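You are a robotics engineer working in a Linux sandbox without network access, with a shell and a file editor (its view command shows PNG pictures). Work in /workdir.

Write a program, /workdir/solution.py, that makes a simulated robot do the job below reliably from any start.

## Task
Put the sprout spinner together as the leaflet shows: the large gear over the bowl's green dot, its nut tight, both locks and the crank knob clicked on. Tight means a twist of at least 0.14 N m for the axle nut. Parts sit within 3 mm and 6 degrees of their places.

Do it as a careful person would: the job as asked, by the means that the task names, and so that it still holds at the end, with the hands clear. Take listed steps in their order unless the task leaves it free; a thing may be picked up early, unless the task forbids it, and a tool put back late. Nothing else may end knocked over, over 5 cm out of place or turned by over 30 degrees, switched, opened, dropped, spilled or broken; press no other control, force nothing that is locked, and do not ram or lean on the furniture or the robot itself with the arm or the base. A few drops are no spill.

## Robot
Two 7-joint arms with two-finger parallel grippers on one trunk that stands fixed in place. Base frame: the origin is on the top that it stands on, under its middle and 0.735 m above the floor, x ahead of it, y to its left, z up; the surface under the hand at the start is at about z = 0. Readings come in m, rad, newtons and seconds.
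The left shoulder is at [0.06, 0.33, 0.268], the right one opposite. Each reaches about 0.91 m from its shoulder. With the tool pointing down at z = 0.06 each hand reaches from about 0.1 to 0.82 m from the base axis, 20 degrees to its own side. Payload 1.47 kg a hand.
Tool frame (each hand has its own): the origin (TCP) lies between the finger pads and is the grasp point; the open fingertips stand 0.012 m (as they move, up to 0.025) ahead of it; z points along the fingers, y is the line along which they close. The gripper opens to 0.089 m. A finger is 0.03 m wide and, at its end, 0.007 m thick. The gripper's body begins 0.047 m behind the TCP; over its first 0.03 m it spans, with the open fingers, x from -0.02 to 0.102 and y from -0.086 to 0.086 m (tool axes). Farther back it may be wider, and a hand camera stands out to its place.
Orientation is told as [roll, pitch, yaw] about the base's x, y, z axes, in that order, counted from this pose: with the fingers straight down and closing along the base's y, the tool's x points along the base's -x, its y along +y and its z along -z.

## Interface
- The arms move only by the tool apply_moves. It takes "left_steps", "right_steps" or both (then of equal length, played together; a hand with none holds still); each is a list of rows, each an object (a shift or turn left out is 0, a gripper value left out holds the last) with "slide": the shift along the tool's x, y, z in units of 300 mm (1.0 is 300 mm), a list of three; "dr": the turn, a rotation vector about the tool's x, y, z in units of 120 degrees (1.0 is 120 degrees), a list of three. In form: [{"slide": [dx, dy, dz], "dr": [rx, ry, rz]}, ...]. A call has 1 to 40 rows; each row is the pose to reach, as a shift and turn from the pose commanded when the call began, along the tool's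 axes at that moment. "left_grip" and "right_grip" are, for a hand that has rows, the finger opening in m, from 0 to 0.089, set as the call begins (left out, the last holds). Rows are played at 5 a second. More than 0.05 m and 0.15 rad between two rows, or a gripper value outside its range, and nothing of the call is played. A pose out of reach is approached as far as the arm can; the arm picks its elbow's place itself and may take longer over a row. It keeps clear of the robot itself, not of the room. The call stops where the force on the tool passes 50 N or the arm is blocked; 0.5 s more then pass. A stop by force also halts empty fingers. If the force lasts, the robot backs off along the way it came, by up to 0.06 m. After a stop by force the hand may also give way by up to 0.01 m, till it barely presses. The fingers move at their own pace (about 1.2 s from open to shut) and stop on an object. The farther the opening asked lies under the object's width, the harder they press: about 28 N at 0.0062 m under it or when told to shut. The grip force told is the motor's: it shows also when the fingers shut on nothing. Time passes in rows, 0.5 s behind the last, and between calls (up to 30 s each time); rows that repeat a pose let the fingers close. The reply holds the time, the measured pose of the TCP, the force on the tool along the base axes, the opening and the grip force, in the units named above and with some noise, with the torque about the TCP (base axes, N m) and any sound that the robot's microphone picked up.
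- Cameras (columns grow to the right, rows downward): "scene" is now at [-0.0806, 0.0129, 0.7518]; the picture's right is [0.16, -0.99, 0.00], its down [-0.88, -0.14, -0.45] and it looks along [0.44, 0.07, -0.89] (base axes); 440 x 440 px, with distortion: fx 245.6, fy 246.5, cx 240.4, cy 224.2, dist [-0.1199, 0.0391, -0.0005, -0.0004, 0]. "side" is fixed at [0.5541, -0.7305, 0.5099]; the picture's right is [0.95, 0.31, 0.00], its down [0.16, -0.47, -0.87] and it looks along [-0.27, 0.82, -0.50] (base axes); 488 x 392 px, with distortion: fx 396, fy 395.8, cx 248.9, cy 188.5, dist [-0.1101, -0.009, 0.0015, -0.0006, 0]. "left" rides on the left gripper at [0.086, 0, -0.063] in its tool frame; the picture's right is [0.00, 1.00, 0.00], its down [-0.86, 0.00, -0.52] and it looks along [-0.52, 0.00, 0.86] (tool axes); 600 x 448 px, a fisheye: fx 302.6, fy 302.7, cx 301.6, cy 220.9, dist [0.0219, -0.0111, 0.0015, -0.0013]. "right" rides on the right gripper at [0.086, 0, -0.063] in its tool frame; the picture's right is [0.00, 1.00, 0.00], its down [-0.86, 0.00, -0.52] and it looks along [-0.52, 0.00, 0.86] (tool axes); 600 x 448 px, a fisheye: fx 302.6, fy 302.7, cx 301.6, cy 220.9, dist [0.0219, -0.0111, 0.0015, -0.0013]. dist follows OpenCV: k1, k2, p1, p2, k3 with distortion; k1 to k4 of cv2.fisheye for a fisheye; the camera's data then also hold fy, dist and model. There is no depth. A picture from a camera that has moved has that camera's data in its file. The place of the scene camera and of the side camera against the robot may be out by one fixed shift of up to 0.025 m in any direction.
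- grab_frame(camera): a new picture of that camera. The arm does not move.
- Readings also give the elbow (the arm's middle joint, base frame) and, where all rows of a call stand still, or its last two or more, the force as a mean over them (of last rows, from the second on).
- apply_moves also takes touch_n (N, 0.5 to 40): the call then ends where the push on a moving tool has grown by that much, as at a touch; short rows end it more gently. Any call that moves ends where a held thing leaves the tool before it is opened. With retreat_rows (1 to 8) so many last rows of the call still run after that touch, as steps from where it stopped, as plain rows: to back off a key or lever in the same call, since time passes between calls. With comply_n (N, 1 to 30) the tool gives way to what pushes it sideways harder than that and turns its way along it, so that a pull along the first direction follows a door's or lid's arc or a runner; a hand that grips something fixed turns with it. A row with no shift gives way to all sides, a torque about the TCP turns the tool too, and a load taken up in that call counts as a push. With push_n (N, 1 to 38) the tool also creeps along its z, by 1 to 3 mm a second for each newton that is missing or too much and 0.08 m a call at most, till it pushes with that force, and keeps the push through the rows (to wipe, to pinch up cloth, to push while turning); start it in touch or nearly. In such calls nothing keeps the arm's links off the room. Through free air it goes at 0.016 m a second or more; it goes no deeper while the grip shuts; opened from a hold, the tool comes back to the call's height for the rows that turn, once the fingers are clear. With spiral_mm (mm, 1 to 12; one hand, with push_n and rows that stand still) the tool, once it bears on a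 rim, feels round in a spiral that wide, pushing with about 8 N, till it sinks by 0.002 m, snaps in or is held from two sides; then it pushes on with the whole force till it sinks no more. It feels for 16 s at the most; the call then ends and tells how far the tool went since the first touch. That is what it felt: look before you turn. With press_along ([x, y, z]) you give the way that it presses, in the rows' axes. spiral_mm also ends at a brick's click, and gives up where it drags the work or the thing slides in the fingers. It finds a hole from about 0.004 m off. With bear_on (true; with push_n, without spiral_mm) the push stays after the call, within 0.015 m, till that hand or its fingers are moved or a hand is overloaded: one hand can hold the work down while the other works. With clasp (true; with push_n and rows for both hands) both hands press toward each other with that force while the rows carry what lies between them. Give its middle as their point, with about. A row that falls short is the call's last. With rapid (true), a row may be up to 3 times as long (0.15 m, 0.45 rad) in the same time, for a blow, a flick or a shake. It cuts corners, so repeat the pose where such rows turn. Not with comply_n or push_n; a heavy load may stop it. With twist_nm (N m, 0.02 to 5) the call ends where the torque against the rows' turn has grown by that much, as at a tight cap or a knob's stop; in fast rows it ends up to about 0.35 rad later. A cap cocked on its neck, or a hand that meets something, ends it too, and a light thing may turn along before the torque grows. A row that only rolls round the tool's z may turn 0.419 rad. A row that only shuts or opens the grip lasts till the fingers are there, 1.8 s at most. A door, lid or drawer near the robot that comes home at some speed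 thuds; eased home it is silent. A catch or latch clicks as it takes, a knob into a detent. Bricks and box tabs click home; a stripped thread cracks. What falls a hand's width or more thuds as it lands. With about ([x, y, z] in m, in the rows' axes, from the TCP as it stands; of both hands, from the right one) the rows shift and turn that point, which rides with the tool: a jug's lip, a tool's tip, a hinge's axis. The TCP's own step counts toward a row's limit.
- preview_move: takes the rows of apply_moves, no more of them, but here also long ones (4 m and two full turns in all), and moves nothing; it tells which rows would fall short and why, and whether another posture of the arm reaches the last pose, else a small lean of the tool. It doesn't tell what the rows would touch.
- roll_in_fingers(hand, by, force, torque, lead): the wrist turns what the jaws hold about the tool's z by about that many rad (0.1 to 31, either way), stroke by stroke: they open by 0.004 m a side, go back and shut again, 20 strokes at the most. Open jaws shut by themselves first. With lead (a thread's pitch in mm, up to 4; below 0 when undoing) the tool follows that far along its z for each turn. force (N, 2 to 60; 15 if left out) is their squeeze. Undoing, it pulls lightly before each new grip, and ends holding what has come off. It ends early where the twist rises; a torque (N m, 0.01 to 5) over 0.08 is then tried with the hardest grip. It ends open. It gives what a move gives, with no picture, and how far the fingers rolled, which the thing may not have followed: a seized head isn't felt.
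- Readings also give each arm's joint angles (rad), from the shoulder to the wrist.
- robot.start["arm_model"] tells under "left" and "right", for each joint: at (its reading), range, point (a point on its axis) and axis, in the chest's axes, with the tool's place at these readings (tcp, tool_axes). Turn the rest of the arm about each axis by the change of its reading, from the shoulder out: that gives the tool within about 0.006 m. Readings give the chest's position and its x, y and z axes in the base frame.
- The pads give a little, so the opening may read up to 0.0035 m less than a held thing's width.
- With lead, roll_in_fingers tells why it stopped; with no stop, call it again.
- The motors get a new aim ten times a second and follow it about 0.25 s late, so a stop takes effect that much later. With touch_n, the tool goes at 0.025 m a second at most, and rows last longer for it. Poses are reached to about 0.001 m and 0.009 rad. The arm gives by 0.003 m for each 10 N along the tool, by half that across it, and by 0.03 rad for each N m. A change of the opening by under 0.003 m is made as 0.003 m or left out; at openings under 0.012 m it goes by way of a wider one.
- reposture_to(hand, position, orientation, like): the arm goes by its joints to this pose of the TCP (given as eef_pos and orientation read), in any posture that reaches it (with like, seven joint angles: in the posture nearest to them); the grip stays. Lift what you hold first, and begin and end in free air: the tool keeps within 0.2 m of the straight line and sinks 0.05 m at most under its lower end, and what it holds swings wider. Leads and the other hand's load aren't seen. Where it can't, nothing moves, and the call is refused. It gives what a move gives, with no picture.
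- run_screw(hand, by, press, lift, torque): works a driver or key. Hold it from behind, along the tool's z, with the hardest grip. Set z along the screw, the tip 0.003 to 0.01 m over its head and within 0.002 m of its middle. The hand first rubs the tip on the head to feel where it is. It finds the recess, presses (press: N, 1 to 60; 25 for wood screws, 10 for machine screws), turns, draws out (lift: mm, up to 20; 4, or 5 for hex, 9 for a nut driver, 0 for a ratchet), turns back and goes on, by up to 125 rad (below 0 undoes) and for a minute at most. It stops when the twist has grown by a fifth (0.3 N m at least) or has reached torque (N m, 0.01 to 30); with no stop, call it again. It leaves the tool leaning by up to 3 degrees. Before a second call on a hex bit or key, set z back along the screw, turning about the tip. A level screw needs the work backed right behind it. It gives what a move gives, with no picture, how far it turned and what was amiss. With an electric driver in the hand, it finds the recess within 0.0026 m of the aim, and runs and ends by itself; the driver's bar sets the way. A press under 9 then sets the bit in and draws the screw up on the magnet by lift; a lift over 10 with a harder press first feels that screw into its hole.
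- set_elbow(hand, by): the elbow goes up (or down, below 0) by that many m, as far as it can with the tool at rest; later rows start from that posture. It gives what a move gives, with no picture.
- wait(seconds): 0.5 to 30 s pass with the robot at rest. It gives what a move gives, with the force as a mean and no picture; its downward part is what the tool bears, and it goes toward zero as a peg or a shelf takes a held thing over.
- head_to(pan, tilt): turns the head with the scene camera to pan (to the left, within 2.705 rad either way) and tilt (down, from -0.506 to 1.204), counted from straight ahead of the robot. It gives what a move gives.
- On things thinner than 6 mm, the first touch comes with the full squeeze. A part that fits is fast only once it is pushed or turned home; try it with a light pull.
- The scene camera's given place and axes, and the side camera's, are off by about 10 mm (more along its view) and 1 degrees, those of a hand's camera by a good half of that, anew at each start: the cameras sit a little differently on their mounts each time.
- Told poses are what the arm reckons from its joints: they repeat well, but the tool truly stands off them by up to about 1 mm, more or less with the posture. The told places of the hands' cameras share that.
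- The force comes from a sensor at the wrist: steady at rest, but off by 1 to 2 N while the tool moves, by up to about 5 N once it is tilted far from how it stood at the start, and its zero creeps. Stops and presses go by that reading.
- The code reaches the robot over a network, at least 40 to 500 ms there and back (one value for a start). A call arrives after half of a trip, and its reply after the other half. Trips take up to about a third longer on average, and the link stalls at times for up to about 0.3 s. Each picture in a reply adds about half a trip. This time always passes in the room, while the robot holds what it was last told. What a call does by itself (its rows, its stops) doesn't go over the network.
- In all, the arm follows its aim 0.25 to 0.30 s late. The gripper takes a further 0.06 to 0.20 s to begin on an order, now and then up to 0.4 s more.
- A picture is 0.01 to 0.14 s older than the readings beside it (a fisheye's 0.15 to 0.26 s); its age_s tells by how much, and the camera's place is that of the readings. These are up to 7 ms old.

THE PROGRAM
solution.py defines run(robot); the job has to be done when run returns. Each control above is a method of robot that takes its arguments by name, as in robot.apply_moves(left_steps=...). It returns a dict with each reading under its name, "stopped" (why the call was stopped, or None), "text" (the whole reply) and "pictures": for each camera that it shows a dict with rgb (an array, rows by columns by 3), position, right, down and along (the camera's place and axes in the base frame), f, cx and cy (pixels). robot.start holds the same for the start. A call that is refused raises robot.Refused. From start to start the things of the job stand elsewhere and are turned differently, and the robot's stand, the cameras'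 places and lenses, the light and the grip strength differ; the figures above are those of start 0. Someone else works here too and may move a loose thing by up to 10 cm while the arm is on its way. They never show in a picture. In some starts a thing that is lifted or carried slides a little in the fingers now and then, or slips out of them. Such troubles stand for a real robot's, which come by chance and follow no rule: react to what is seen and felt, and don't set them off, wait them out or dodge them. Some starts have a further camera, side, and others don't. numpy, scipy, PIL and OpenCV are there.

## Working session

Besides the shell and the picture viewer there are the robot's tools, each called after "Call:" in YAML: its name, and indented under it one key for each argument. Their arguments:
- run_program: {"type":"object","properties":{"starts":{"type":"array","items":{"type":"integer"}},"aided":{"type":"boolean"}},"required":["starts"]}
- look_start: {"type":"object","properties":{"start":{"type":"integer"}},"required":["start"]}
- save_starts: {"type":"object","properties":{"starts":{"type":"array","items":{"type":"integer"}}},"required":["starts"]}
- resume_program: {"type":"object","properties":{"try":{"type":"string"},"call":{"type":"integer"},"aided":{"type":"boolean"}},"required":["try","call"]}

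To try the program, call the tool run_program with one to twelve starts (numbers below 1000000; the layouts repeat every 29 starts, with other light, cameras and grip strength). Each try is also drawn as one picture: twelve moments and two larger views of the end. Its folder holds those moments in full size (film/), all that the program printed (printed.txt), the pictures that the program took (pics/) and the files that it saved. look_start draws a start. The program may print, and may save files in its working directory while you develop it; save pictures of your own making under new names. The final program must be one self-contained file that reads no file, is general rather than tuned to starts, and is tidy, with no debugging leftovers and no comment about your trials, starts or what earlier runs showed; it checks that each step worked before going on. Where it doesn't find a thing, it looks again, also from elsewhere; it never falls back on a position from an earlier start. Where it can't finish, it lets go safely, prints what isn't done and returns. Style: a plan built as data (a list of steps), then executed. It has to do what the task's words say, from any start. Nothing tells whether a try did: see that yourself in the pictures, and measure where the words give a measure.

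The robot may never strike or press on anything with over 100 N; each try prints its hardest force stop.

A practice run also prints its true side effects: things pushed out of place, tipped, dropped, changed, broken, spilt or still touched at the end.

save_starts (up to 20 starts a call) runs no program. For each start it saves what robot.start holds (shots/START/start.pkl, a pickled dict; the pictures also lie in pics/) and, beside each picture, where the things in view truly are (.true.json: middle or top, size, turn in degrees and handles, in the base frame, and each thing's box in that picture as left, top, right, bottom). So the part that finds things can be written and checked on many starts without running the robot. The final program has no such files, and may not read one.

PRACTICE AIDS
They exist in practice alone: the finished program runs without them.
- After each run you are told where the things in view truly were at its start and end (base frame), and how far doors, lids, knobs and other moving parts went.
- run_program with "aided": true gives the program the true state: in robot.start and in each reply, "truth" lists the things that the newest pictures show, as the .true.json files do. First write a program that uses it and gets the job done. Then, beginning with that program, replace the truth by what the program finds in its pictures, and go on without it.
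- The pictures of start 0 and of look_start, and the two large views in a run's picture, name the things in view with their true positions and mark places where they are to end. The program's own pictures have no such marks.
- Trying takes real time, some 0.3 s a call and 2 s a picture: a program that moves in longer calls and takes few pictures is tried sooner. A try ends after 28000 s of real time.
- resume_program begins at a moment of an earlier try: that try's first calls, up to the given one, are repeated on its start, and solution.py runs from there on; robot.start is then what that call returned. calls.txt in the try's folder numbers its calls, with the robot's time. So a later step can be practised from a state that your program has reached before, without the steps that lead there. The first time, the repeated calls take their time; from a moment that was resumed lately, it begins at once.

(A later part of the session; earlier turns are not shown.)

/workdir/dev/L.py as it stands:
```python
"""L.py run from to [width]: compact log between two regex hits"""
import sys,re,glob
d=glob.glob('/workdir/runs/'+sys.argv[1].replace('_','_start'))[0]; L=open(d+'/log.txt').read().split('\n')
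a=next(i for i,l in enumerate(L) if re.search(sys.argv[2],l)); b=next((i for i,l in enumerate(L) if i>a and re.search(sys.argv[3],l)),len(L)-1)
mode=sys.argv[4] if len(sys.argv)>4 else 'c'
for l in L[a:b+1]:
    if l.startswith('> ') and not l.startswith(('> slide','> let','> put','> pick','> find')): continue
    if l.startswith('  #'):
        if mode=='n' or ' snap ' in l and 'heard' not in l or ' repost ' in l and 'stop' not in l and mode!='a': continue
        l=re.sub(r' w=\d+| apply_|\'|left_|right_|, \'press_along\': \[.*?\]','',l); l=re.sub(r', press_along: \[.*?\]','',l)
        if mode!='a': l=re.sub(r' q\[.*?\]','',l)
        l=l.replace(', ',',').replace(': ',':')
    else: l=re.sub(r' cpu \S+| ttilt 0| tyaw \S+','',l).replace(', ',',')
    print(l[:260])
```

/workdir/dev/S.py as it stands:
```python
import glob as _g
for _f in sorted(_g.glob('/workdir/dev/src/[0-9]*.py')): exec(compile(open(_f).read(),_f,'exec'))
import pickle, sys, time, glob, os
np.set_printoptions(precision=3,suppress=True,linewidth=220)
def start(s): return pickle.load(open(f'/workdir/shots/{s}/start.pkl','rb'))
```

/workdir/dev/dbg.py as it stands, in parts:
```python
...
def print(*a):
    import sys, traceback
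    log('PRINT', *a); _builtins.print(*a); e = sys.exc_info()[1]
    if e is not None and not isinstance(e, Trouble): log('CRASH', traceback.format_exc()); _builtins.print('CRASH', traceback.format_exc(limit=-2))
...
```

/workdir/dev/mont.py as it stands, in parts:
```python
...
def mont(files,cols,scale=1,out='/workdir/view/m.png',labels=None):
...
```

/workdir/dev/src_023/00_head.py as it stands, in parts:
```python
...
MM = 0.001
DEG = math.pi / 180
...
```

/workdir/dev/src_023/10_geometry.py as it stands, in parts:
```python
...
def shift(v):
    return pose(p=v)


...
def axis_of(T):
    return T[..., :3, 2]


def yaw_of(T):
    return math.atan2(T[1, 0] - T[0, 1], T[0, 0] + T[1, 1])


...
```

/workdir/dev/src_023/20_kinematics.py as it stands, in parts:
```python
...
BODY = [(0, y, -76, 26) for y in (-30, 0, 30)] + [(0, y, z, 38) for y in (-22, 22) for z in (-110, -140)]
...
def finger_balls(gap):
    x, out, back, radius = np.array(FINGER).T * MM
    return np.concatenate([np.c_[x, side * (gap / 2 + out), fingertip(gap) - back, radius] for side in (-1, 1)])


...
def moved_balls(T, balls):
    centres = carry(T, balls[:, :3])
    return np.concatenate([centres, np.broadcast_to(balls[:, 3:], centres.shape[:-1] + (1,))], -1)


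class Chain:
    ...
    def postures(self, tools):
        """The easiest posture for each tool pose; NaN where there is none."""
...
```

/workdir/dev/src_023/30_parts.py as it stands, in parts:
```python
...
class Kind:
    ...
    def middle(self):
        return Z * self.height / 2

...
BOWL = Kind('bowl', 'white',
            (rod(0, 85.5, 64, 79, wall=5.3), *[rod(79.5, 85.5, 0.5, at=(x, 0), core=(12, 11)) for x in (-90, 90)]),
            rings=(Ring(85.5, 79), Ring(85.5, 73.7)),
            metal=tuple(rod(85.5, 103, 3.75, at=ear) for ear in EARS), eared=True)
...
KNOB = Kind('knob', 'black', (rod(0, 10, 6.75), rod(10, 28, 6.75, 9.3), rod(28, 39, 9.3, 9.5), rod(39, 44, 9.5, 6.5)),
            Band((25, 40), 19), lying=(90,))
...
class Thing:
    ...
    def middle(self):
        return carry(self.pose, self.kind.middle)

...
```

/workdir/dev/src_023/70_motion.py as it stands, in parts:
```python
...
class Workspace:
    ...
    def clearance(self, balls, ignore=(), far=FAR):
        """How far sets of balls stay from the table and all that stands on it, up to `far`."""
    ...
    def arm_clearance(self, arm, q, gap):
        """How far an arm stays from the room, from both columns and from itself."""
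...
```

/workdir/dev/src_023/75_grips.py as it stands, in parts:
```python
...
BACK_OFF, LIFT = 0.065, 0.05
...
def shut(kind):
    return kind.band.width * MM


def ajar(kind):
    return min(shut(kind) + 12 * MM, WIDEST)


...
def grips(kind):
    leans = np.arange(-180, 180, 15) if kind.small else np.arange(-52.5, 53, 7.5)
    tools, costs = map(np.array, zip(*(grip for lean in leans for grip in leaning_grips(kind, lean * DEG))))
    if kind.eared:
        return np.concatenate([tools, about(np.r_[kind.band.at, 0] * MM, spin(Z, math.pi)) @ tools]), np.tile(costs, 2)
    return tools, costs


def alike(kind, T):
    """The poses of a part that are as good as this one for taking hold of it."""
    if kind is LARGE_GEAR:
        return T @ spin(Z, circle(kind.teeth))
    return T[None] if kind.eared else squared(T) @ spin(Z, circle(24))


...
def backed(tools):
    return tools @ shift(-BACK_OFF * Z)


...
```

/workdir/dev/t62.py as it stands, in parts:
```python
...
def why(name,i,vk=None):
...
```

```bash
cd /workdir; cat dev/t40.py dev/t62.py dev/U.py; python dev/U.py 023 | cut -c1-220 | head -80
```

```text
exec(open('/workdir/dev/S.py').read())
from mock import Mock
import traceback
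G=globals()
BYNAME={k.name:k for k in PARTS}
class M(Mock):
    def apply_moves(s,**k):
        r=Mock.apply_moves(s,**k); r['stopped']=None
        for h in s.c:
            if k.get(h+'_grip')==0: r[h+'_finger_gap']=s.width
        return r
    def reposture_to(s,**k): r=Mock.reposture_to(s,**k); r['stopped']=None; return r
    def grab_frame(s,camera): return Mock.grab_frame(s,camera)
def world(n):
    d=pickle.load(open(f'/tmp/world_{n}.pkl','rb')); m=M(G,d['st']); w=Workspace(m)
    w.parts=[Thing(BYNAME[k],T) for k,T in d['parts']]; w.boards=[Thing(Kind('board','board',(rod(0,10,.5,core=c),)),T) for c,T in d['boards']]
    w.room=Room.__new__(Room); w.room.heights,w.room.table=d['heights'],d['table']
    w.room.field=(ndimage.distance_transform_edt(d['heights'][...,None]<=np.arange(0,TALLEST+.2,CELL))-.5)*CELL
    w.mounted=[next(t for t in w.parts if t.kind is BOWL)]
    return m,w
class FV:
    def __init__(s,arm): s.eye=place_of(arm.tool@arm.lens)
Workspace.snap=lambda w,arm: FV(arm)
def view_of(space,thing,view): return view
def locate(space,thing):
    if getattr(thing,'put',0) and tilt_of(thing.pose)>113*DEG: thing.pose=about(thing.middle,spin(np.cross(axis_of(thing.pose),Z),tilt_of(thing.pose)-math.pi/2))@thing.pose
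    if getattr(thing,'put',0): thing.pose=shift(Z*(ground_at(space.boards,thing.middle)-thing.bottom))@thing.pose
    look_twice(space,thing); space.link.robot.width=shut(thing.kind)
pd=put_down
def put_down(space,arm,site): arm.load.put=1; pd(space,arm,site)
def fit(kind,T,*a,**k): return Fit(T,.5,1)
def slide_on(arm,seat,target): arm.go(target@inverse(arm.hold)); return True
def secure(space): pass
def refine(kind,T,*a,**k): return Fit(T,.5,1)
def mark_evidence(*a): return None,np.array([0,1,3.])
def inspect(space,thing,seat): space.mounted.append(thing); look_twice(space,thing); return True
def lean(kind,G): return f'{math.atan2(-(G[:3,2]@np.cross(G[:3,1],Z)),-G[2,2])/DEG:.0f}'
nm=next_move
def next_move(space,thing,seat):
    t0=time.time(); arm,tool,site=nm(space,thing,seat); g=inverse(thing.pose)@tool; k=thing.kind
    c=carry(inverse(g),np.array([*k.band.at,np.mean(k.band.z)])*MM)
    OUT.append(f"{k.name[:5]}:{arm.name[0]} a{lean(k,g)} u{c[0]*1000:.0f} d{(fingertip(shut(k))-c[2])*1000:.0f} t{tilt_of(tool@spin(X,math.pi))/DEG:.0f}"+('' if site is seat else f' RELAY{tilt_of(site.pose)/DEG:.0f}')+(f' [{time.time()-t0:.0f}s]' if time.time()-t0>3 else ''))
    return arm,tool,site
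tr=Workspace.travel
def travel(s,arm,target,then=()):
    try: tr(s,arm,target,then)
    except Trouble as e:
        goal=arm.chain.posture(target)
        if goal is not None and os.environ.get('V'):
            print('travel failed',e,OUT[-1:],'load',arm.load and arm.load.kind.name,arm.q.round(2),goal.round(2),'ends',s.posture_clearance(arm,np.array([arm.q,goal])))
            print('  routes',np.array([s.route_clearance(arm,st)*1000 for st in arm.routes(goal)]).round().astype(int))
        raise
Workspace.travel=travel
if __name__=='__main__':
  for n in map(int,sys.argv[1:]):
    m,w=world(n); OUT=[]; t0=time.time()
    for step in [s for s in PLAN if s.action is mount]:
        seat=copy.copy(step.arguments[0]); up=seat.finish is screw_tight
        for a in range(3):
            try:
                fin=seat.finish; s2=Seat(seat.kind,seat.host,seat.at,seat.heights,rest,seat.sweep,seat.travel)
                object.__setattr__(s2,'site',seat.site); mount(w,s2); break
            except Trouble as e:
                OUT.append(f'!!{e}'); recover(w)
        else: break
    print(n,f'sim {m.r["time"]:.0f} cpu {time.time()-t0:.0f}',' | '.join(OUT), 'setbacks',len(w.setbacks))
from E import *
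def why(name,i,vk=None):
    w=load_step(name,i); r=Try(name); seat=PLAN[i].arguments[0]
    k=int(_re.search(rf'=== STEP {i} .*?#(\d+) snap[^#]*?< locate cpu',r.log,_re.S)[1]) if 0 else None
    seg=r.log[r.log.index(f'=== STEP {i} '):]; seg=seg[:seg.index('< next_move')]
    m=_re.findall(r'< locate cpu \S+ .*? mid(\[.*?\]) tilt (\S+) yaw (\S+)',seg)[-1]
    ks=[int(a) for a in _re.findall(r'#(\d+) snap',seg)]; v=r.view(ks[-1]); st=v.state
    for t,(kn,T) in zip(w.parts,st['parts']): t.pose=T
    th=next_part(w,seat.kind,np.array(eval(m[0]))/1000); th.pose=best_nearby(w,th,[r.view(k) for k in ks[-2:]]).pose
    w.link.reading=pickle.load(open(f'{r.dir}/v{v.k:04d}.pkl','rb'))['read']
    here=present_site(w,th).table(w,th)[0]; there=seat.site(w).table(w,th)[0]
    print(name,seat.kind.name,th.middle.round(3),round(tilt_of(th.pose)/DEG),'here',np.isfinite(here).sum(1),'there',np.isfinite(there).sum(1),'of',here.shape[1],'room at thing',w.room.distance(th.middle[None]+[[0,0,0],[0,0,.05],[0,0,.1],[0,0,.2]]).round(3),'spots',np.round(free_spots(w,th),3).tolist())
    im=show_room(w.room,3)
    for t in w.parts:
        c=cell_of(t.middle); cv2.circle(im,(int((239-c[1])*3),int((139-c[0])*3)),int(t.kind.radius*300),(0,0,255) if t is th else (255,255,255),1)
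    cv2.putText(im,name,(5,20),0,.6,(0,0,0),2)
    return w,th,im[60:,120:600]
import re; _re=re; __all__=[k for k in dir() if not k.startswith("__")]
if __name__=='__main__':
    ims=[why(n,i)[2] for n,i in (('023_5',11),('023_6',11),('023_18',8),('023_27',4))]
    ims+=[show_room(load_step(n,i).room,3)[60:,120:600] for n,i in (('023_22',10),('023_9',10))]
    mont(ims,3)
"""U.py batch [step...]: one line for each attempt at a step"""
import sys,re,glob
steps=[int(a) for a in sys.argv[2:]] or range(3,13)
runs=sorted(glob.glob('/workdir/runs/'+sys.argv[1].replace('_','_start')+('' if '_' in sys.argv[1] else '_*')),key=lambda d:int(d.split('start')[-1]))
def err(l):
    m=re.search(r'ERR\[(.*?)\]',l); return '('+' '.join(f'{float(x):.1f}' for x in m[1].split(','))+')' if m else ''
for st in steps:
    for d in runs:
        t=open(d+'/log.txt').read(); m=re.search(rf'=== STEP {st} (.*?) call \d+ t=(\d+)\n(.*?)=== (?:STEP|END).*?t=(\d+)',t,re.S)
        if not m: continue
        o=[]; first=True; cur=''
        for l in m[3].split('\n'):
            if l.startswith('> '): cur=l.split()[1] if l.split()[1] in('slide_on','inspect','pick_up','let_go','find_spinner') else cur; first=first or cur=='inspect' and l.startswith('> inspect')
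            if l.startswith('< locate') and 'TROUBLE' not in l: o.append('L'+err(l))
            elif l.startswith('< next_move') and 'TROUBLE' not in l: o.append(re.sub(r' \[.*| SEAT','',l.split(' ',4)[4]).replace('right','R').replace('left','L'))
            elif l.startswith('< check_hold'): o.append('H'+re.search(r'q (\S+)',l)[1][1:]+'/'+re.search(r'seen (\S+)',l)[1][1:]+err(l))
            elif l.startswith('< check_spinner'): o.append('S'+('' if 'True' in l else '!')+re.search(r'q (\S+)',l)[1][1:]+'/'+re.search(r'seen (\S+)',l)[1][1:]+err(l))
            elif l.startswith('< slide_on') and 'TROUBLE' not in l: o.append(('on' if 'True' in l else 'NOT')+l.split('short')[1].replace(', ',' ').replace(' off ',''))
            elif 'spiral_mm' in l: o.append('SPIRAL'+('-snap' if 'snap' in l else ''))
            elif l.startswith('< find_crank_pin') and 'TROUBLE' not in l: o.append('P'+re.search(r' yaw (\S+)',l)[1]+'/'+(re.search(r'tyaw (\S+)',l) or [0,'?'])[1])
            elif l.startswith(('> push_with','> find_spinner','> recognise_aloft','> photograph')): o.append(l.split()[1].upper()[:9])
            elif l.startswith('CRASH'): o.append('CRASH')
            elif 'heard' in l: o.append(re.search(r'heard: ?(\w+)',l)[1]+'@'+(re.search(r"push_n': (\d+)",l) or [0,'?'])[1])
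            elif l.startswith('   refine') and cur=='inspect' and first: o.append('I'+re.search(r'q (\S+)',l)[1][1:]+err(l)); first=False
            elif l.startswith('PRINT') and 'together' not in l: o.append('!!'+l.split(': ',1)[-1][:60])
            elif 'TROUBLE' in l and 'travel' in l: o.append('~'+l.split('TROUBLE')[1][:50])
        print(f"{['','','','bask','disc','lid','lock1','lock2','sgear','lgear','nut','knob','end'][st]} {d.split('start')[-1]} {int(m[4])-int(m[2])}s",' '.join(o))
bask 2 75s L(-1.1 0.5 -0.0) L a-30 u11 d5.0 t30 H.56/.34(-2.3 0.1 0.1) S.54/.46(-2.0 -0.2 0.2) on 0.0[0.1 0.1] I.57(-0.9 0.3 -1.1)
bask 5 81s L(-2.0 0.3 -0.0) L a7 u-1 d4.5 t7 H.54/.60(-1.4 -0.4 -0.8) S.72/.31(-0.5 -0.3 -0.8) on -0.8[-0.0 -0.3] I.45(-1.1 0.8 -1.1)
bask 6 73s L(-1.3 0.4 -0.0) R a15 u-4 d3.5 t15 H.58/.61(-0.5 0.1 -0.8) S.68/.22(-0.3 0.2 -0.4) on -0.4[0.2 -0.2] I.50(0.2 0.4 -0.9)
bask 9 69s L(-0.3 0.2 -0.0) R a7 u-1 d4.5 t8 H.56/.62(0.5 0.5 -0.8) S.60/.45(0.8 0.1 -0.5) on -0.6[0.4 0.0] I.50(0.1 0.0 -0.9)
bask 10 62s L(-0.7 0.2 -0.0) R a7 u-1 d4.5 t8 H.11/.60(-0.4 0.2 -0.7) S.66/.39(-0.2 -0.4 -0.8) on -1.0[0.1 -0.1] I.51(-0.2 -0.1 -1.0)
bask 11 74s L(-0.7 -0.5 -0.0) L a15 u-4 d3.5 t15 H.59/.61(-0.2 0.7 -0.5) S!.78/.10(-1.2 0.2 -0.5) FIND_SPIN H.58/.61(-0.7 0.6 -0.2) S.77/.11(-1.2 0.5 -0.5) on -0.3[0.4 -0.3] I.59(-1.5 0.0 -1.2)
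bask 16 83s L(-0.1 -0.2 -0.0) L a-30 u11 d5.0 t30 H.61/.30(-0.6 -0.7 -1.5) S.62/.49(-0.5 0.7 -0.9) on -0.0[0.2 -0.3] I.52(0.6 0.2 -1.0)
bask 17 71s L(-0.7 -0.0 -0.0) L a7 u-1 d4.5 t8 H.42/.57(0.0 -0.3 -0.7) S.63/.46(-0.1 0.1 -1.5) on -1.0[0.1 0.0] I.45(0.0 -0.8 -0.6)
bask 18 63s L(-0.3 0.1 -0.0) R a8 u-1 d4.5 t7 H.58/.62(0.0 -0.1 -0.8) S.73/.36(-0.0 -1.0 -0.6) on -0.7[0.5 0.4] I.52(-0.3 -0.6 -0.9)
bask 22 63s L(-2.0 0.3 -0.0) R a8 u-1 d4.5 t8 H.58/.62(0.8 0.2 -1.4) S.63/.37(-0.0 -0.5 -0.7) on -0.9[0.7 0.3] I.45(-0.0 -0.0 -1.1)
bask 23 80s L(-0.6 0.2 -0.9) R a-30 u11 d5.0 t20 H.11/.26(-3.7 1.4 -4.2) S.55/.59(-0.4 -0.1 -0.2) SPIRAL on -3.3[-1.9 1.5] I.51(0.2 0.1 -1.1)
bask 27 88s L(-1.6 -0.5 -1.3) L a15 u-4 d3.5 t11 H.50/.50(-0.8 0.1 -0.7) S!.00/.00(-0.1 -0.2 -0.5) FIND_SPIN H.50/.49(-0.2 -0.2 -0.5) S!.00/.00(-0.2 0.9 -0.5) on -0.3[0.6 -0.6] I.56(-0.1 0.2 -0.7)
disc 2 63s L(-1.3 0.2 -0.0) L a0 u0 d11.5 t0 H.57/.84(-0.2 0.0 -1.9) S.71/.42(-0.6 -0.0 -0.9) on -1.7[-0.2 -0.3] I.59(-0.6 -0.2 -0.9)
disc 5 67s L(-1.6 -0.8 -0.0) R a-37 u-0 d10.0 t38 H.38/.85(-1.4 -0.5 -1.1) S.46/.38(-0.5 -1.2 -0.3) on -0.7[-0.6 0.2] I.77(-0.3 -0.2 -1.1)
disc 6 58s L(0.6 0.0 -0.0) L a0 u-0 d11.5 t0 H.68/.80(-0.3 0.4 -1.5) S.71/.44(-0.7 0.2 -0.3) on -0.8[0.6 -0.6] I.76(0.1 -0.3 -0.9)
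disc 9 69s L(1.2 0.1 -0.0) L a8 u-0 d11.5 t8 H.70/.77(0.3 0.3 -1.8) S.70/.41(1.1 0.0 -0.5) on -1.3[0.3 -0.1] I.80(0.6 -1.2 -1.2)
disc 10 56s L(0.7 0.1 -1.5) L a7 u0 d11.5 t1 H.73/.78(-0.0 0.1 -1.7) S.79/.41(0.1 -0.5 -0.7) on -1.4[0.4 -0.4] I.77(-0.3 -0.3 -1.1)
disc 11 52s L(0.1 0.3 -0.7) L a8 u0 d11.5 t1 H.79/.81(-0.4 -0.5 -1.4) S.78/.39(-0.9 -0.0 -0.8) on -1.6[0.2 -0.4] I.84(-1.0 0.0 -1.2)
disc 16 71s L(-0.4 0.2 -0.0) L a-15 u0 d11.5 t15 H.64/.77(-0.3 -0.2 -1.6) S.72/.52(-0.2 0.1 -0.9) on -1.8[0.4 -0.5] I.77(0.2 -0.9 -1.3)
disc 17 62s L(0.2 0.4 -1.2) R a-8 u-0 d11.5 t4 H.49/.84(-0.4 -0.2 -1.8) S.72/.51(0.2 0.4 0.0) on -1.6[0.0 0.5] I.72(-0.6 0.1 -1.3)
disc 18 63s L(0.4 -0.1 -0.0) L a-0 u0 d11.5 t0 H.66/.82(-0.0 -0.1 -1.4) S.69/.44(0.3 -0.8 -0.9) on -1.6[-0.4 -0.5] I.74(-1.2 0.0 -1.5)
disc 22 68s L(0.1 0.7 -0.0) L a0 u-0 d11.5 t0 H.53/.73(-0.5 -1.0 -0.9) S.67/.47(-0.1 -0.3 -1.2) on -0.8[0.4 -0.4] I.78(-0.4 -1.5 -1.4)
disc 23 55s L(-0.5 0.5 -0.0) R a-0 u0 d11.5 t0 H.62/.81(0.4 1.2 -1.4) S.78/.47(0.1 0.4 -0.8) on -1.8[0.1 0.2] I.84(-0.1 0.7 -1.7)
disc 27 86s L(-0.3 -0.2 -0.0) !!no grip on the drive disc leads to its seat L(-0.3 -0.4 -0.0) !!no grip on the drive disc leads to its seat L(-0.6 -0.3 -0.0) !!no grip on the drive disc leads to its seat L(-0.2 -0.5 -0.0
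lid 2 62s L(0.1 0.8 0.5) R a0 u-0 d11.0 t0 H.33/.75(0.9 0.8 1.9) S.61/.19(-1.3 -0.7 -0.6) SPIRAL on 3.1[2.6 -1.3] I.68(-0.2 -0.7 -0.7)
lid 5 83s L(-0.4 0.3 0.5) R a-0 u-0 d11.0 t0 H.34/.76(0.5 0.6 2.1) S.66/.17(-0.6 -0.2 -0.7) SPIRAL on 1.8[9.4 -2.7] I.56(-2.1 0.3 -0.4)
lid 6 94s L(-0.5 -0.5 0.5) R a8 u-0 d9.0 t7 H.61/.81(0.7 -0.5 -0.9) S!.77/.05(-0.1 0.1 -0.4) FIND_SPIN H.63/.83(0.4 -0.6 -0.6) S!.80/.03(0.2 0.1 -0.5) on -0.3[0.0 0.1] I.67(-0.0 0.4 -1.1)
lid 9 59s L(1.2 -0.3 0.5) R a0 u-0 d11.0 t0 H.53/.82(0.9 0.5 -0.6) S.77/.13(1.1 0.1 -0.5) on -0.0[0.4 -0.0] I.71(-0.1 0.5 -0.7)
lid 10 73s L(0.0 0.7 0.5) R a-0 u0 d11.0 t0 H.20/.76(1.7 -0.8 1.3) S.70/.13(-0.0 -0.8 -0.6) SPIRAL on 0.9[2.4 -0.8] I.67(-0.4 -0.9 -0.3)
lid 11 76s L(-0.8 -0.4 0.5) R a-0 u0 d11.0 t0 H.57/.78(0.4 0.5 0.3) S.65/.22(-0.1 0.3 -0.3) on 0.4[-0.1 0.1] I.67(-0.7 -0.6 0.0)
lid 16 72s L(0.0 -0.3 0.5) R a-0 u0 d11.0 t0 H.44/.77(1.3 -1.2 0.5) S.67/.15(0.6 -1.1 -0.7) on 0.8[0.6 -0.0] I.67(-0.4 0.2 -0.9)
lid 17 61s L(-0.1 0.6 0.5) R a0 u0 d11.0 t0 H.37/.82(0.6 1.0 -0.2) S.64/.22(-0.2 0.4 -0.1) on 0.1[0.9 0.1] I.63(0.3 0.4 -0.9)
lid 18 75s L(-0.3 -0.4 0.5) R a-0 u0 d11.0 t0 H.37/.75(1.2 0.2 1.5) S.71/.15(-0.2 -0.7 -0.4) SPIRAL on 0.6[5.5 -7.8] I.65(-0.7 -0.5 -0.8)
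lid 22 74s L(-0.3 -0.2 0.5) R a0 u0 d11.0 t0 H.26/.73(0.2 -0.4 -0.7) S.72/.15(-0.2 -0.7 -0.5) SPIRAL on -0.6[2.8 -1.5] I.65(-0.3 -0.2 -1.1)
lid 23 83s L(-0.4 0.7 0.5) R a-0 u0 d11.0 t0 H.52/.73(0.7 -0.2 1.2) S.79/.21(0.5 0.2 -0.3) SPIRAL on 0.6[-1.6 -3.1] I.66(0.1 -0.6 -0.5)
lock1 2 418s L(-1.0 -0.1 -0.0) L a-30 u10 d4.5 t30 H.00/.00(-1.1 0.6 -0.7) S.56/.80(-1.4 2.0 0.4) SPIRAL on -0.4[-6.7 -8.7] snap@18 I.08(4.5 9.8 -1.2) !!the lock does not show at its seat PHOTOGRAP RECOGNISE L(-0.7 2.6 -
lock1 5 69s L(-1.2 0.1 -0.0) R a-30 u11 d2.5 t30 H.65/.18(-1.9 1.5 -0.5) S.55/.77(-1.1 0.4 0.3) SPIRAL on -0.6[0.3 0.9] snap@13 I.57(-0.4 -0.8 -0.0)
lock1 6 121s L(-0.3 -0.1 -0.0) L a-105 u5 d3.5 t15 RELAY90 H.47/.55(-0.0 -0.0 0.3) L(0.3 -0.2 -0.0) R a90 u-8 d5.5 t0 H.72/.51(-0.3 1.1 -0.4) S.67/.70(-0.9 -0.3 0.6) on -0.3[0.6 0.3] snap@13 I.60(-0.4 -0.5 -0.7)
lock1 9 72s L(1.2 -0.3 -0.0) R a-15 u0 d2.5 t15 H.64/.46(0.3 -0.5 -1.1) S.69/.83(0.1 0.1 0.1) SPIRAL on -1.1[0.5 -0.3] snap@14 I.51(-0.3 -0.7 -0.7)
lock1 10 73s L(-1.3 0.1 -0.0) R a-30 u10 d4.5 t30 H.00/.00(-0.7 -0.6 0.0) S.51/.34(-1.3 -0.8 -0.1) on -0.7[0.0 0.2] snap@17 I.63(-0.2 -0.1 -1.3)
lock1 11 75s L(-0.8 -0.2 -0.0) L a-30 u11 d2.5 t30 H.92/.16(-1.8 0.6 0.3) S.53/.83(-1.3 0.5 0.7) on 0.2[0.3 -0.3] snap@17 I.60(-1.2 0.5 -0.7)
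lock1 16 113s L(0.9 -0.8 -0.0) R a-75 u8 d1.0 t15 H.34/.25(0.2 0.0 -1.1) S!.28/.76(-3.0 0.3 0.1) FIND_SPIN H.33/.29(-0.8 1.7 0.2) S.42/.77(0.5 0.5 0.9) SPIRAL on 0.1[-1.1 1.0] snap@14 I.66(0.3 -1.0 -0.8)
lock1 17 53s L(-0.5 0.4 -0.0) R a-30 u11 d2.5 t30 H.60/.50(-0.1 0.1 0.4) S.54/.83(-0.0 -0.1 0.3) on -0.2[0.1 -0.8] snap@14 I.57(0.5 -0.5 -0.2)
lock1 18 65s L(-0.8 -1.1 -0.0) L a0 u-0 d6.0 t0 H.38/.47(-0.6 -1.0 -0.1) S.63/.59(-0.9 -0.0 -0.6) on -1.7[-0.3 -0.8] snap@17 I.62(-0.5 -0.4 -0.3)
lock1 22 61s L(-0.2 0.2 -0.0) R a-15 u-0 d2.5 t15 H.47/.03(-0.3 0.6 0.2) S.62/.96(-0.3 -1.0 -0.6) SPIRAL-snap on -1.7[1.0 1.3] I.61(-1.3 -0.5 -2.4)
lock1 23 78s L(-0.0 -0.0 -0.0) R a0 u0 d6.0 t0 H.72/.27(-0.1 0.1 -0.6) S.72/.91(-0.3 -0.2 0.3) on -0.4[0.6 0.2] snap@17 I.53(-0.6 -0.3 -0.2)
lock2 5 79s L(0.2 0.2 -0.0) R a-15 u7 d2.5 t15 H.47/.52(-1.3 0.9 -0.1) S.55/.77(-0.9 0.1 0.5) SPIRAL on -0.7[0.0 1.4] snap@17 I.58(-0.7 -0.6 -0.6)
lock2 6 65s L(-0.4 -0.2 -0.0) L a-15 u-0 d2.5 t15 H.45/.45(0.3 -0.3 0.0) S.72/.38(-0.7 1.5 -0.2) on -0.7[0.4 -0.9] snap@17 I.61(-0.4 -0.6 -0.9)
lock2 9 83s L(-0.4 -0.2 -0.0) L a-30 u11 d2.5 t30 H.43/.18(1.0 0.6 0.7) S.56/.37(-1.2 1.2 0.4) SPIRAL on 0.2[0.8 -0.0] snap@16 I.60(0.4 -0.8 -0.9)
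lock2 10 56s L(-0.5 -0.1 -0.0) L a-15 u0 d2.5 t15 H.60/.47(-0.2 0.3 0.1) S.69/.50(-1.1 -0.1 0.4) on -0.6[0.3 -0.2] snap@18 I.61(-0.6 0.2 -0.9)
lock2 11 64s L(-1.0 -0.2 -0.0) R a-30 u10 d4.5 t30 H.00/.01(-1.7 1.8 -0.7) S.47/.34(-0.1 0.2 -0.1) SPIRAL on -1.1[-0.1 1.7] snap@17 I.70(-0.9 -0.1 -0.9)
lock2 16 80s L(-0.3 -0.9 -0.0) R a-30 u10 d4.5 t30 H.66/.54(0.0 -0.1 -0.1) S.61/.70(-0.1 -0.3 0.2) on -0.4[-0.2 0.5] snap@14 I.55(-0.2 -0.5 -0.6)
lock2 17 67s L(0.5 -0.8 -0.0) L a-0 u0 d6.0 t0 H.56/.44(0.1 0.1 -0.4) S.55/.57(0.8 -0.0 0.8) SPIRAL on -1.6[-0.8 -0.2] snap@17 I.55(0.9 -0.4 0.1)
lock2 18 103s L(-0.4 0.8 -0.0) R a45 u-12 d3.0 t45 !!the fingers did not shut on the lock as they should L(-2.1 0.3 0.0) L a-30 u10 d4.5 t30 H.68/.55(-0.7 -2.1 -0.2) S.60/.68(-1.0 -1.4 0.4) on -0.6[-0.1 -0.2] snap@18 I.5
lock2 22 122s L(0.3 0.2 0.0) L a120 u-6 d1.5 t20 RELAY90 ~ the lock slipped out of the fingers !!the lock slipped out of the fingers L(-0.5 -1.0 -0.0) R a-75 u8 d-0.0 t15 H.35/.64(-0.7 0.1 -0.2) S!.27/.86(1.1 -0.1 0.7) F
lock2 23 65s L(-0.1 0.7 -0.0) R a75 u-11 d0.5 t15 H.53/.50(0.6 0.9 1.0) S.73/.76(-0.3 -0.6 -0.0) SPIRAL on -0.1[1.0 1.2] snap@12 I.62(-0.3 -0.1 -0.8)
sgear 5 102s L(-0.5 0.3 -0.5) R a-30 u-3 d1.5 t30 H.31/.58(-0.0 0.2 0.3) S.53/.86(0.2 -0.1 0.1) SPIRAL on 0.7[-0.3 0.7] I.60(-1.0 -0.4 -0.7)
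sgear 6 74s L(-0.5 0.1 -0.5) L a-15 u-5 d4.5 t15 H.34/.46(-0.4 -0.9 -0.3) S.66/.78(0.5 0.1 -0.1) on -0.2[0.8 -0.9] I.62(-0.6 -0.4 -0.5)
sgear 9 103s L(-0.0 0.8 -0.5) L a15 u5 d4.5 t15 H.33/.55(1.5 -0.6 0.2) S.62/.75(0.2 -0.0 -1.1) on -0.2[0.5 0.2] I.62(0.1 -0.4 -0.3)
sgear 10 143s L(-0.0 0.5 -0.5) L a-30 u-3 d1.5 t30 H.38/.52(-0.2 -0.1 0.7) S.65/.84(1.2 -0.8 0.4) SPIRAL NOT 8.1[-1.7 -0.3] H.46/.49(0.5 -0.7 0.9) S.53/.87(1.8 -0.1 0.8) SPIRAL on 1.3[-0.2 -0.4] I.65(0.2 -0.3 -1.0)
sgear 11 56s RECOGNISE L(-0.4 1.3 0.2) R a15 u5 d4.5 t11 H.28/.52(0.8 1.3 0.5) S.69/.75(-1.6 0.3 -1.1) on 1.6[1.0 0.2] I.66(-0.6 1.1 -0.4)
sgear 16 92s L(-0.1 -0.6 -0.5) R a-15 u-3 d4.0 t15 H.39/.48(-1.1 0.8 0.6) S.63/.82(-0.0 -0.2 0.1) on 0.2[-0.3 0.1] I.63(0.1 -0.2 -0.5)
sgear 17 83s L(-0.3 -0.1 -0.5) L a-15 u-5 d4.5 t15 H.43/.53(-2.1 1.2 0.4) S.53/.82(0.6 -0.8 -0.9) SPIRAL on 0.3[-0.8 1.5] I.63(-0.4 -0.4 -0.1)
sgear 18 42s L(0.1 -0.1 -0.5) !!no grip on the small gear leads to its seat L(0.3 0.1 -0.5) !!no grip on the small gear leads to its seat L(0.1 0.3 -0.5) !!no grip on the small gear leads to its seat L(-0.0 0.1 -0.5) !!n
sgear 22 110s L(-0.6 -1.1 -0.5) L a15 u5 d4.5 t15 !!the fingers did not shut on the small gear as they should L(1.2 -1.3 -0.5) L a15 u5 d4.5 t15 H.35/.51(0.9 -2.0 -0.5) S.60/.74(-0.4 -0.0 -0.9) on -0.2[0.7 -0.4] I.63(-0.
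sgear 23 84s L(-0.5 0.8 -0.5) L a-15 u-3 d4.0 t15 H.37/.47(1.1 -0.5 0.1) S.64/.80(0.3 0.0 0.7) on 3.6[-0.2 -0.5] I.63(-0.1 0.9 -0.6)
lgear 5 191s L(-1.2 0.4 -0.9) R a-38 u13 d1.0 t29 ~ the large gear slipped out of the fingers !!the large gear slipped out of the fingers L(-0.9 -1.2 -0.5) R a30 u-13 d1.5 t30 !!the fingers met something on their way to 
lgear 6 80s L(-0.5 -0.1 -0.5) R a-22 u12 d1.0 t22 H.17/.90(-0.4 0.3 -0.4) S.59/.58(0.3 -0.3 0.0) on -0.6[0.0 0.8] I.67(0.1 -0.2 -1.3)
lgear 9 64s L(0.4 -0.1 -1.3) R a-45 u13 d1.0 t33 H.23/.87(1.1 -1.9 -1.5) S.49/.80(1.2 -0.8 0.4) on -0.9[0.2 0.1] I.61(0.3 -1.2 -0.5)
lgear 10 93s L(-0.8 0.3 -1.4) R a30 u-13 d1.5 t20 ~ reposture_to was refused: it found no way there;  thud@? ~ the large gear slipped out of the fingers !!the large gear slipped out of the fingers L(-0.5 0.3 -0.5) R a-23
lgear 11 67s L(-1.5 0.9 -1.5) L a30 u-13 d1.5 t22 H.44/.76(-0.8 -0.9 -2.7) S.67/.13(-1.1 -0.0 0.0) on -2.3[0.5 -0.4] I.61(-1.1 0.1 -1.4)
lgear 16 69s L(-0.4 -1.0 -1.7) R a-30 u13 d1.5 t23 H.24/.90(1.6 -0.8 -0.7) S.61/.60(0.3 -0.8 0.3) on -1.0[0.8 0.2] I.67(-0.0 -0.1 -1.0)
lgear 17 79s L(0.7 0.5 -0.5) R a0 u-0 d1.0 t0 H.55/.89(-0.3 -0.6 -0.9) S.58/.51(-0.3 0.1 0.7) SPIRAL on -1.0[-0.2 0.1] I.61(-0.9 -0.2 -1.5)
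lgear 22 57s L(-0.3 -0.5 -0.5) R a-0 u0 d1.0 t0 H.43/.87(-0.1 0.8 -1.5) S.61/.53(-0.6 0.1 -0.6) on -1.3[0.6 0.4] I.63(0.1 -0.7 -1.2)
lgear 23 81s L(-0.7 0.8 -1.7) R a-37 u13 d1.0 t27 H.29/.91(2.5 -1.2 -0.8) S.68/.74(-0.0 -0.2 0.2) on 3.5[0.8 -0.3] I.65(0.2 0.9 -1.1)
nut 5 223s L(-0.3 -0.1 -0.0) R a-0 u0 d11.5 t0 H.27/.58(-0.0 -0.9 0.1) S.72/.62(-1.5 0.8 -0.1) on -0.5[0.7 0.0] I.63(-0.5 -0.2 -0.8)
nut 6 269s L(0.0 0.2 -0.0) R a-30 u-7 d4.5 t30 RELAY0 H.31/.68(-0.2 0.1 0.2) L(-0.2 -0.0 -0.0) L a0 u-0 d11.5 t0 H.25/.58(0.8 -0.3 0.3) S.57/.60(-1.5 -0.3 -0.0) on -0.4[0.5 -0.4] I.69(0.1 -0.2 -0.8)
nut 9 196s L(377.6 473.5 -1.1) !!no grip on the nut leads to its seat L(376.4 475.3 -0.7) !!no grip on the nut leads to its seat L(377.6 473.8 -1.4) !!no grip on the nut leads to its seat L(377.2 473.4 -1.0) !!no grip on
nut 10 255s L(-0.2 -0.1 -0.0) R a-30 u-6 d5.5 t30 RELAY0 H.28/.46(-0.1 -1.4 -0.7) L(-0.5 0.2 -0.0) R a-0 u0 d11.5 t0 H.30/.57(1.2 0.3 -0.6) S.67/.62(-0.1 -0.4 0.4) on -0.9[0.9 0.2] I.69(0.0 -0.0 -0.5)
nut 11 267s L(-0.9 -0.1 -0.0) R a-15 u-0 d10.0 t15 RELAY0 H.40/.57(-0.4 0.7 0.6) L(-0.6 0.1 -0.0) L a0 u-0 d11.5 t0 H.38/.58(-0.4 -0.5 -0.3) S.71/.50(0.1 0.2 0.1) on -0.8[-0.1 -0.1] I.57(-1.2 0.2 -1.7)
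```

```bash
cd /workdir/dev; cat > t70.py <<'EOF'
from t62 import *
w,th,im=why('023_5',11)
print([ (t.kind.name,t.middle.round(3).tolist(),round(yaw_of(t.pose)/DEG)) for t in w.parts if t.kind in (BOWL,KNOB)], axis_of(th.pose).round(2))
tools=(alike(KNOB,th.pose)[:,None]@grips(KNOB)[0]).reshape(-1,4,4)
fingers = np.concatenate([finger_balls(shut(KNOB)), finger_balls(ajar(KNOB))])
way_in = np.concatenate([finger_balls(ajar(KNOB))[::2] - [0, 0, back, 0] for back in (0.012, 0.03, BACK_OFF)])
body = np.concatenate([np.array(BODY) * MM - [0, 0, back, 0] for back in (0, BACK_OFF)])
cl=np.array([w.clearance(moved_balls(tools,b),[th],.03) for b in (body,fingers,way_in)]).T*1000
ok=(cl[:,1]>0.5)&(cl[:,2]>0)&(cl[:,0]>-5)
print(ok.sum())
for T,c in zip(tools[ok],cl[ok]):
    o=[]
    for a in w.arms:
        q=a.chain.postures(np.array([T,backed(T),shift(LIFT*Z)@T]))
        o.append('%s'%(np.round(w.arm_clearance(a,q,ajar(KNOB))*1000).tolist() if np.isfinite(q).all() else np.isfinite(q).all(1).astype(int).tolist()))
    if c[0]>2: print(c.round(1),axis_of(T).round(2),T[:3,0].round(2),*o)
mont([im],1)
EOF
python t70.py | head -90
```

```text
023_5 knob [ 0.327 -0.325  0.01 ] 90 here [0 0] there [11 21] of 127 room at thing [0.188 0.188 0.188 0.188] spots [[0.42, -0.43, 0.01], [0.24, 0.02, 0.01]]
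[('bowl', [0.343, -0.171, 0.043], -84), ('knob', [0.327, -0.325, 0.01], -13)] [ 0.97 -0.23 -0.  ]
14
[16.6  1.7  7.4] [ 0.49 -0.11 -0.87] [-0.84  0.2  -0.5 ] [4.0, -4.0, 3.0] [0, 0, 1]
[15.9  2.   6.4] [ 0.49 -0.11 -0.87] [-0.84  0.2  -0.5 ] [4.0, -3.0, 3.0] [0, 1, 1]
[13.4  1.2  5.2] [ 0.25 -0.06 -0.97] [-0.94  0.22 -0.26] [12.0, 6.0, 10.0] [0, 0, 0]
[13.5  0.7  4.9] [ 0.25 -0.06 -0.97] [-0.94  0.22 -0.26] [12.0, 6.0, 11.0] [0, 0, 0]
[13.5  0.7  4.9] [ 0.25 -0.06 -0.97] [ 0.94 -0.22  0.26] [12.0, 6.0, 11.0] [0, 0, 0]
[13.4  1.2  5.2] [ 0.25 -0.06 -0.97] [ 0.94 -0.22  0.26] [12.0, 6.0, 10.0] [0, 0, 0]
[15.9  2.   6.4] [ 0.49 -0.11 -0.87] [ 0.84 -0.2   0.5 ] [4.0, -3.0, 3.0] [0, 1, 1]
[16.6  1.7  7.4] [ 0.49 -0.11 -0.87] [ 0.84 -0.2   0.5 ] [4.0, -4.0, 3.0] [0, 0, 1]
[23.3  3.2 12. ] [ 0.69 -0.16 -0.71] [ 0.69 -0.16  0.71] [-10.0, -30.0, -8.0] [0, 0, 0]
[23.2  1.8 10.6] [ 0.69 -0.16 -0.71] [ 0.69 -0.16  0.71] [-10.0, -29.0, -8.0] [0, 0, 0]
[17.5  3.1  9.3] [ 0.84 -0.2  -0.5 ] [ 0.49 -0.11  0.87] [-26.0, -36.0, -23.0] [0, 0, 0]
[16.1  1.7  7.9] [ 0.84 -0.2  -0.5 ] [ 0.49 -0.11  0.87] [-26.0, -36.0, -23.0] [0, 0, 0]
```

```bash
cd /workdir; for r in 023_5 023_10; do echo == $r; python dev/L.py $r "=== STEP 9" "slipped" a | cut -c1-250 | grep -v "snap\|travel" | tail -22; done
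```

```text
== 023_5
=== STEP 9 large gear onto the axle call 287 t=564
  #288 t=568.1 repost {hand:right} p[140.3,-470.1,86.5] F[0.9,0.2,0.1] M[-0.03,0.12,0.05] gap 88.7 q[-1.4,-0.49,-0.07,2.96,0.31,1.14,-2.7]
< best_nearby q 0.56 large gear mid[161.6,-432.5,11.3] tilt 9.0 yaw 152.8 ERR[-1.0,0.5,-1.2] ttilt 9
  #290 t=573.0 repost {hand:right} p[180.2,-448.8,91.6] F[0.9,-0.1,-0.2] M[0.04,0.17,0.01] gap 88.7 q[-0.75,-0.67,-0.01,3.0,-0.03,1.08,-0.04]
< best_nearby q 0.61 large gear mid[161.3,-432.6,11.7] tilt 8.7 yaw 152.8 ERR[-1.2,0.4,-0.9] ttilt 9
< locate large gear mid[161.3,-432.6,11.7] tilt 8.7 yaw 152.8 ERR[-1.2,0.4,-0.9] ttilt 9
< next_move right a-38 u13 d1.0 t29 SEAT
> pick_up large gear right
  #292 t=576.5 {steps:1,grip:0.0864} p[180.2,-448.9,91.7] F[0.9,-0.2,-0.3] M[0.04,0.16,0.0] gap 88.7 q[-0.75,-0.67,-0.01,3.0,-0.03,1.08,-0.04]
  #293 t=577.8 repost {hand:right} p[189.1,-443.1,86.5] F[0.9,-0.6,-0.6] M[0.12,0.18,-0.05] gap 88.7 q[-0.58,-0.35,0.01,2.83,-0.13,1.16,-0.25]
  #295 t=581.4 {steps:12,touch_n:6} p[161.2,-434.1,39.9] F[0.6,0.1,-0.3] M[0.02,0.13,0.02] gap 88.7 q[-0.6,-0.31,-0.02,2.98,-0.18,0.94,-0.24]
  #296 t=583.5 {steps:7,touch_n:6} p[155.9,-432.4,29.9] F[0.7,-0.1,0.0] M[0.04,0.1,0.0] gap 88.7 q[-0.61,-0.28,-0.02,3.0,-0.19,0.89,-0.24]
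  #297 t=584.7 {steps:2} p[156.1,-432.5,28.7] F[0.6,0.1,-0.1] M[0.0,0.12,0.01] gap 88.7 q[-0.61,-0.28,-0.02,3.0,-0.19,0.89,-0.24]
  #298 t=585.8 {steps:2} p[156.8,-433.0,29.9] F[0.4,-0.1,-0.3] M[0.04,0.09,-0.01] gap 88.7 q[-0.61,-0.28,-0.01,3.0,-0.2,0.89,-0.23]
  #299 t=587.9 {steps:1,grip:0.0} p[156.8,-433.1,30.1] F[0.6,-0.1,0.2] M[0.04,0.09,-0.01] gap 74.5 q[-0.61,-0.28,-0.02,3.0,-0.2,0.89,-0.23]
  #300 t=590.9 {steps:11,touch_n:12} p[156.8,-432.0,79.9] F[0.8,-0.1,-0.7] M[0.04,0.15,0.0] gap 74.5 q[-0.59,-0.52,-0.02,2.97,-0.16,1.15,-0.27]
< pick_up q 0.43 seen 0.76 large gear mid[159.8,-431.8,61.5] tilt 10.3 yaw 152.8 ERR[-2.8,1.2,49.0] ttilt 9
  #301 t=592.4 repost {hand:right} p[156.6,-431.6,179.7] F[0.7,-0.1,-0.9] M[0.04,0.15,0.0] gap 74.5 q[-0.57,-0.76,-0.01,2.79,-0.13,1.57,-0.31]
  #302 t=594.5 repost {hand:right} p[269.6,-378.7,175.9] F[0.7,-0.4,-0.2] M[0.02,0.11,-0.08] gap 40.9 q[0.21,-0.57,0.02,2.74,-0.42,1.39,-0.73] stopped (right hand):the held thing left the tool; the commanded pose is now the measured one
== 023_10
=== STEP 9 large gear onto the axle call 290 t=535
  #291 t=536.9 repost {hand:right} p[384.6,-413.4,310.7] F[-0.5,-0.2,-0.5] M[-0.01,-0.08,0.01] gap 88.3 q[-0.15,-0.28,0.01,2.07,-0.15,1.6,2.76]
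  #292 t=539.2 repost {hand:right} p[199.5,-481.2,86.3] F[-0.5,-0.2,-0.3] M[-0.01,-0.07,0.0] gap 88.3 q[-0.55,-0.26,-0.0,2.77,-0.3,1.12,2.79]
< best_nearby q 0.21 large gear mid[157.7,-481.1,11.6] tilt 10.6 yaw 103.8 ERR[-1.0,-0.1,-2.0] ttilt 10
  #294 t=544.4 repost {hand:right} p[162.7,-505.2,93.5] F[-0.3,0.1,0.2] M[0.0,-0.06,0.01] gap 88.3 q[-1.09,-0.51,-0.02,2.9,0.08,1.01,0.24]
< best_nearby q 0.54 large gear mid[157.8,-480.8,12.1] tilt 10.1 yaw 103.8 ERR[-0.8,0.3,-1.4] ttilt 10
< locate large gear mid[157.8,-480.8,12.1] tilt 10.1 yaw 103.8 ERR[-0.8,0.3,-1.4] ttilt 10
< next_move right a30 u-13 d1.5 t20 SEAT
> pick_up large gear right
  #296 t=547.4 {steps:1,grip:0.0864} p[162.7,-505.2,93.5] F[-0.3,0.2,0.2] M[-0.01,-0.06,0.0] gap 88.3 q[-1.09,-0.51,-0.02,2.9,0.08,1.01,0.24]
  #297 t=550.9 repost {hand:right} p[173.7,-486.1,90.4] F[-0.6,-0.1,-0.1] M[0.0,-0.1,0.01] gap 88.3 q[-0.78,-0.48,0.01,2.9,-0.18,1.05,2.69]
  #299 t=554.1 {steps:12,touch_n:6} p[155.7,-481.7,38.8] F[-0.5,0.0,0.0] M[-0.01,-0.1,0.01] gap 88.3 q[-0.84,-0.35,0.0,3.0,-0.25,0.81,2.71]
  #300 t=556.1 {steps:7,touch_n:6} p[152.4,-481.0,29.4] F[-0.4,0.0,0.0] M[-0.01,-0.09,0.02] gap 88.3 q[-0.85,-0.31,0.01,3.02,-0.28,0.76,2.73]
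  #301 t=557.1 {steps:2} p[152.4,-481.2,28.3] F[-0.5,-0.1,0.0] M[0.0,-0.1,0.01] gap 88.3 q[-0.85,-0.3,0.0,3.01,-0.27,0.75,2.72]
  #302 t=558.1 {steps:2} p[152.6,-480.1,29.5] F[-0.4,0.0,-0.2] M[-0.02,-0.07,0.02] gap 88.3 q[-0.85,-0.32,0.01,3.02,-0.27,0.76,2.73]
  #303 t=560.1 {steps:1,grip:0.0} p[152.7,-480.0,29.7] F[-0.4,0.1,0.2] M[-0.01,-0.07,0.01] gap 74.4 q[-0.85,-0.32,0.01,3.02,-0.27,0.76,2.73]
  #304 t=562.9 {steps:11,touch_n:12} p[152.0,-480.0,79.0] F[-0.6,0.0,-0.5] M[0.0,-0.09,0.01] gap 74.4 q[-0.82,-0.55,0.0,2.98,-0.21,1.02,2.67]
< pick_up q 0.63 seen 1.00 large gear mid[158.3,-480.7,61.4] tilt 9.9 yaw 103.8 ERR[-0.3,0.4,47.9] ttilt 10
  #305 t=565.0 repost {hand:left} p[480.6,331.2,361.1] F[0.6,-0.6,0.5] M[0.11,0.09,0.01] gap 88.3 q[0.01,-0.19,-0.01,1.87,0.0,1.46,-2.14]
  #306 t=566.3 repost {hand:right} p[152.2,-479.7,180.1] F[-0.6,0.0,-0.7] M[-0.01,-0.1,0.01] gap 74.4 q[-0.8,-0.78,0.02,2.8,-0.16,1.44,2.6]
  #307 REFUSED reposture_to {hand:right} it found no way there; nothing moved
  #308 t=568.0 repost {hand:right} p[211.4,-459.0,179.7] F[-1.0,-0.1,-0.4] M[-0.02,-0.11,0.02] gap 48.4 q[-0.44,-0.7,0.02,2.76,-0.23,1.38,2.48] heard:thud stopped (right hand):the held thing left the tool; the commanded pose is now the measured one
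```

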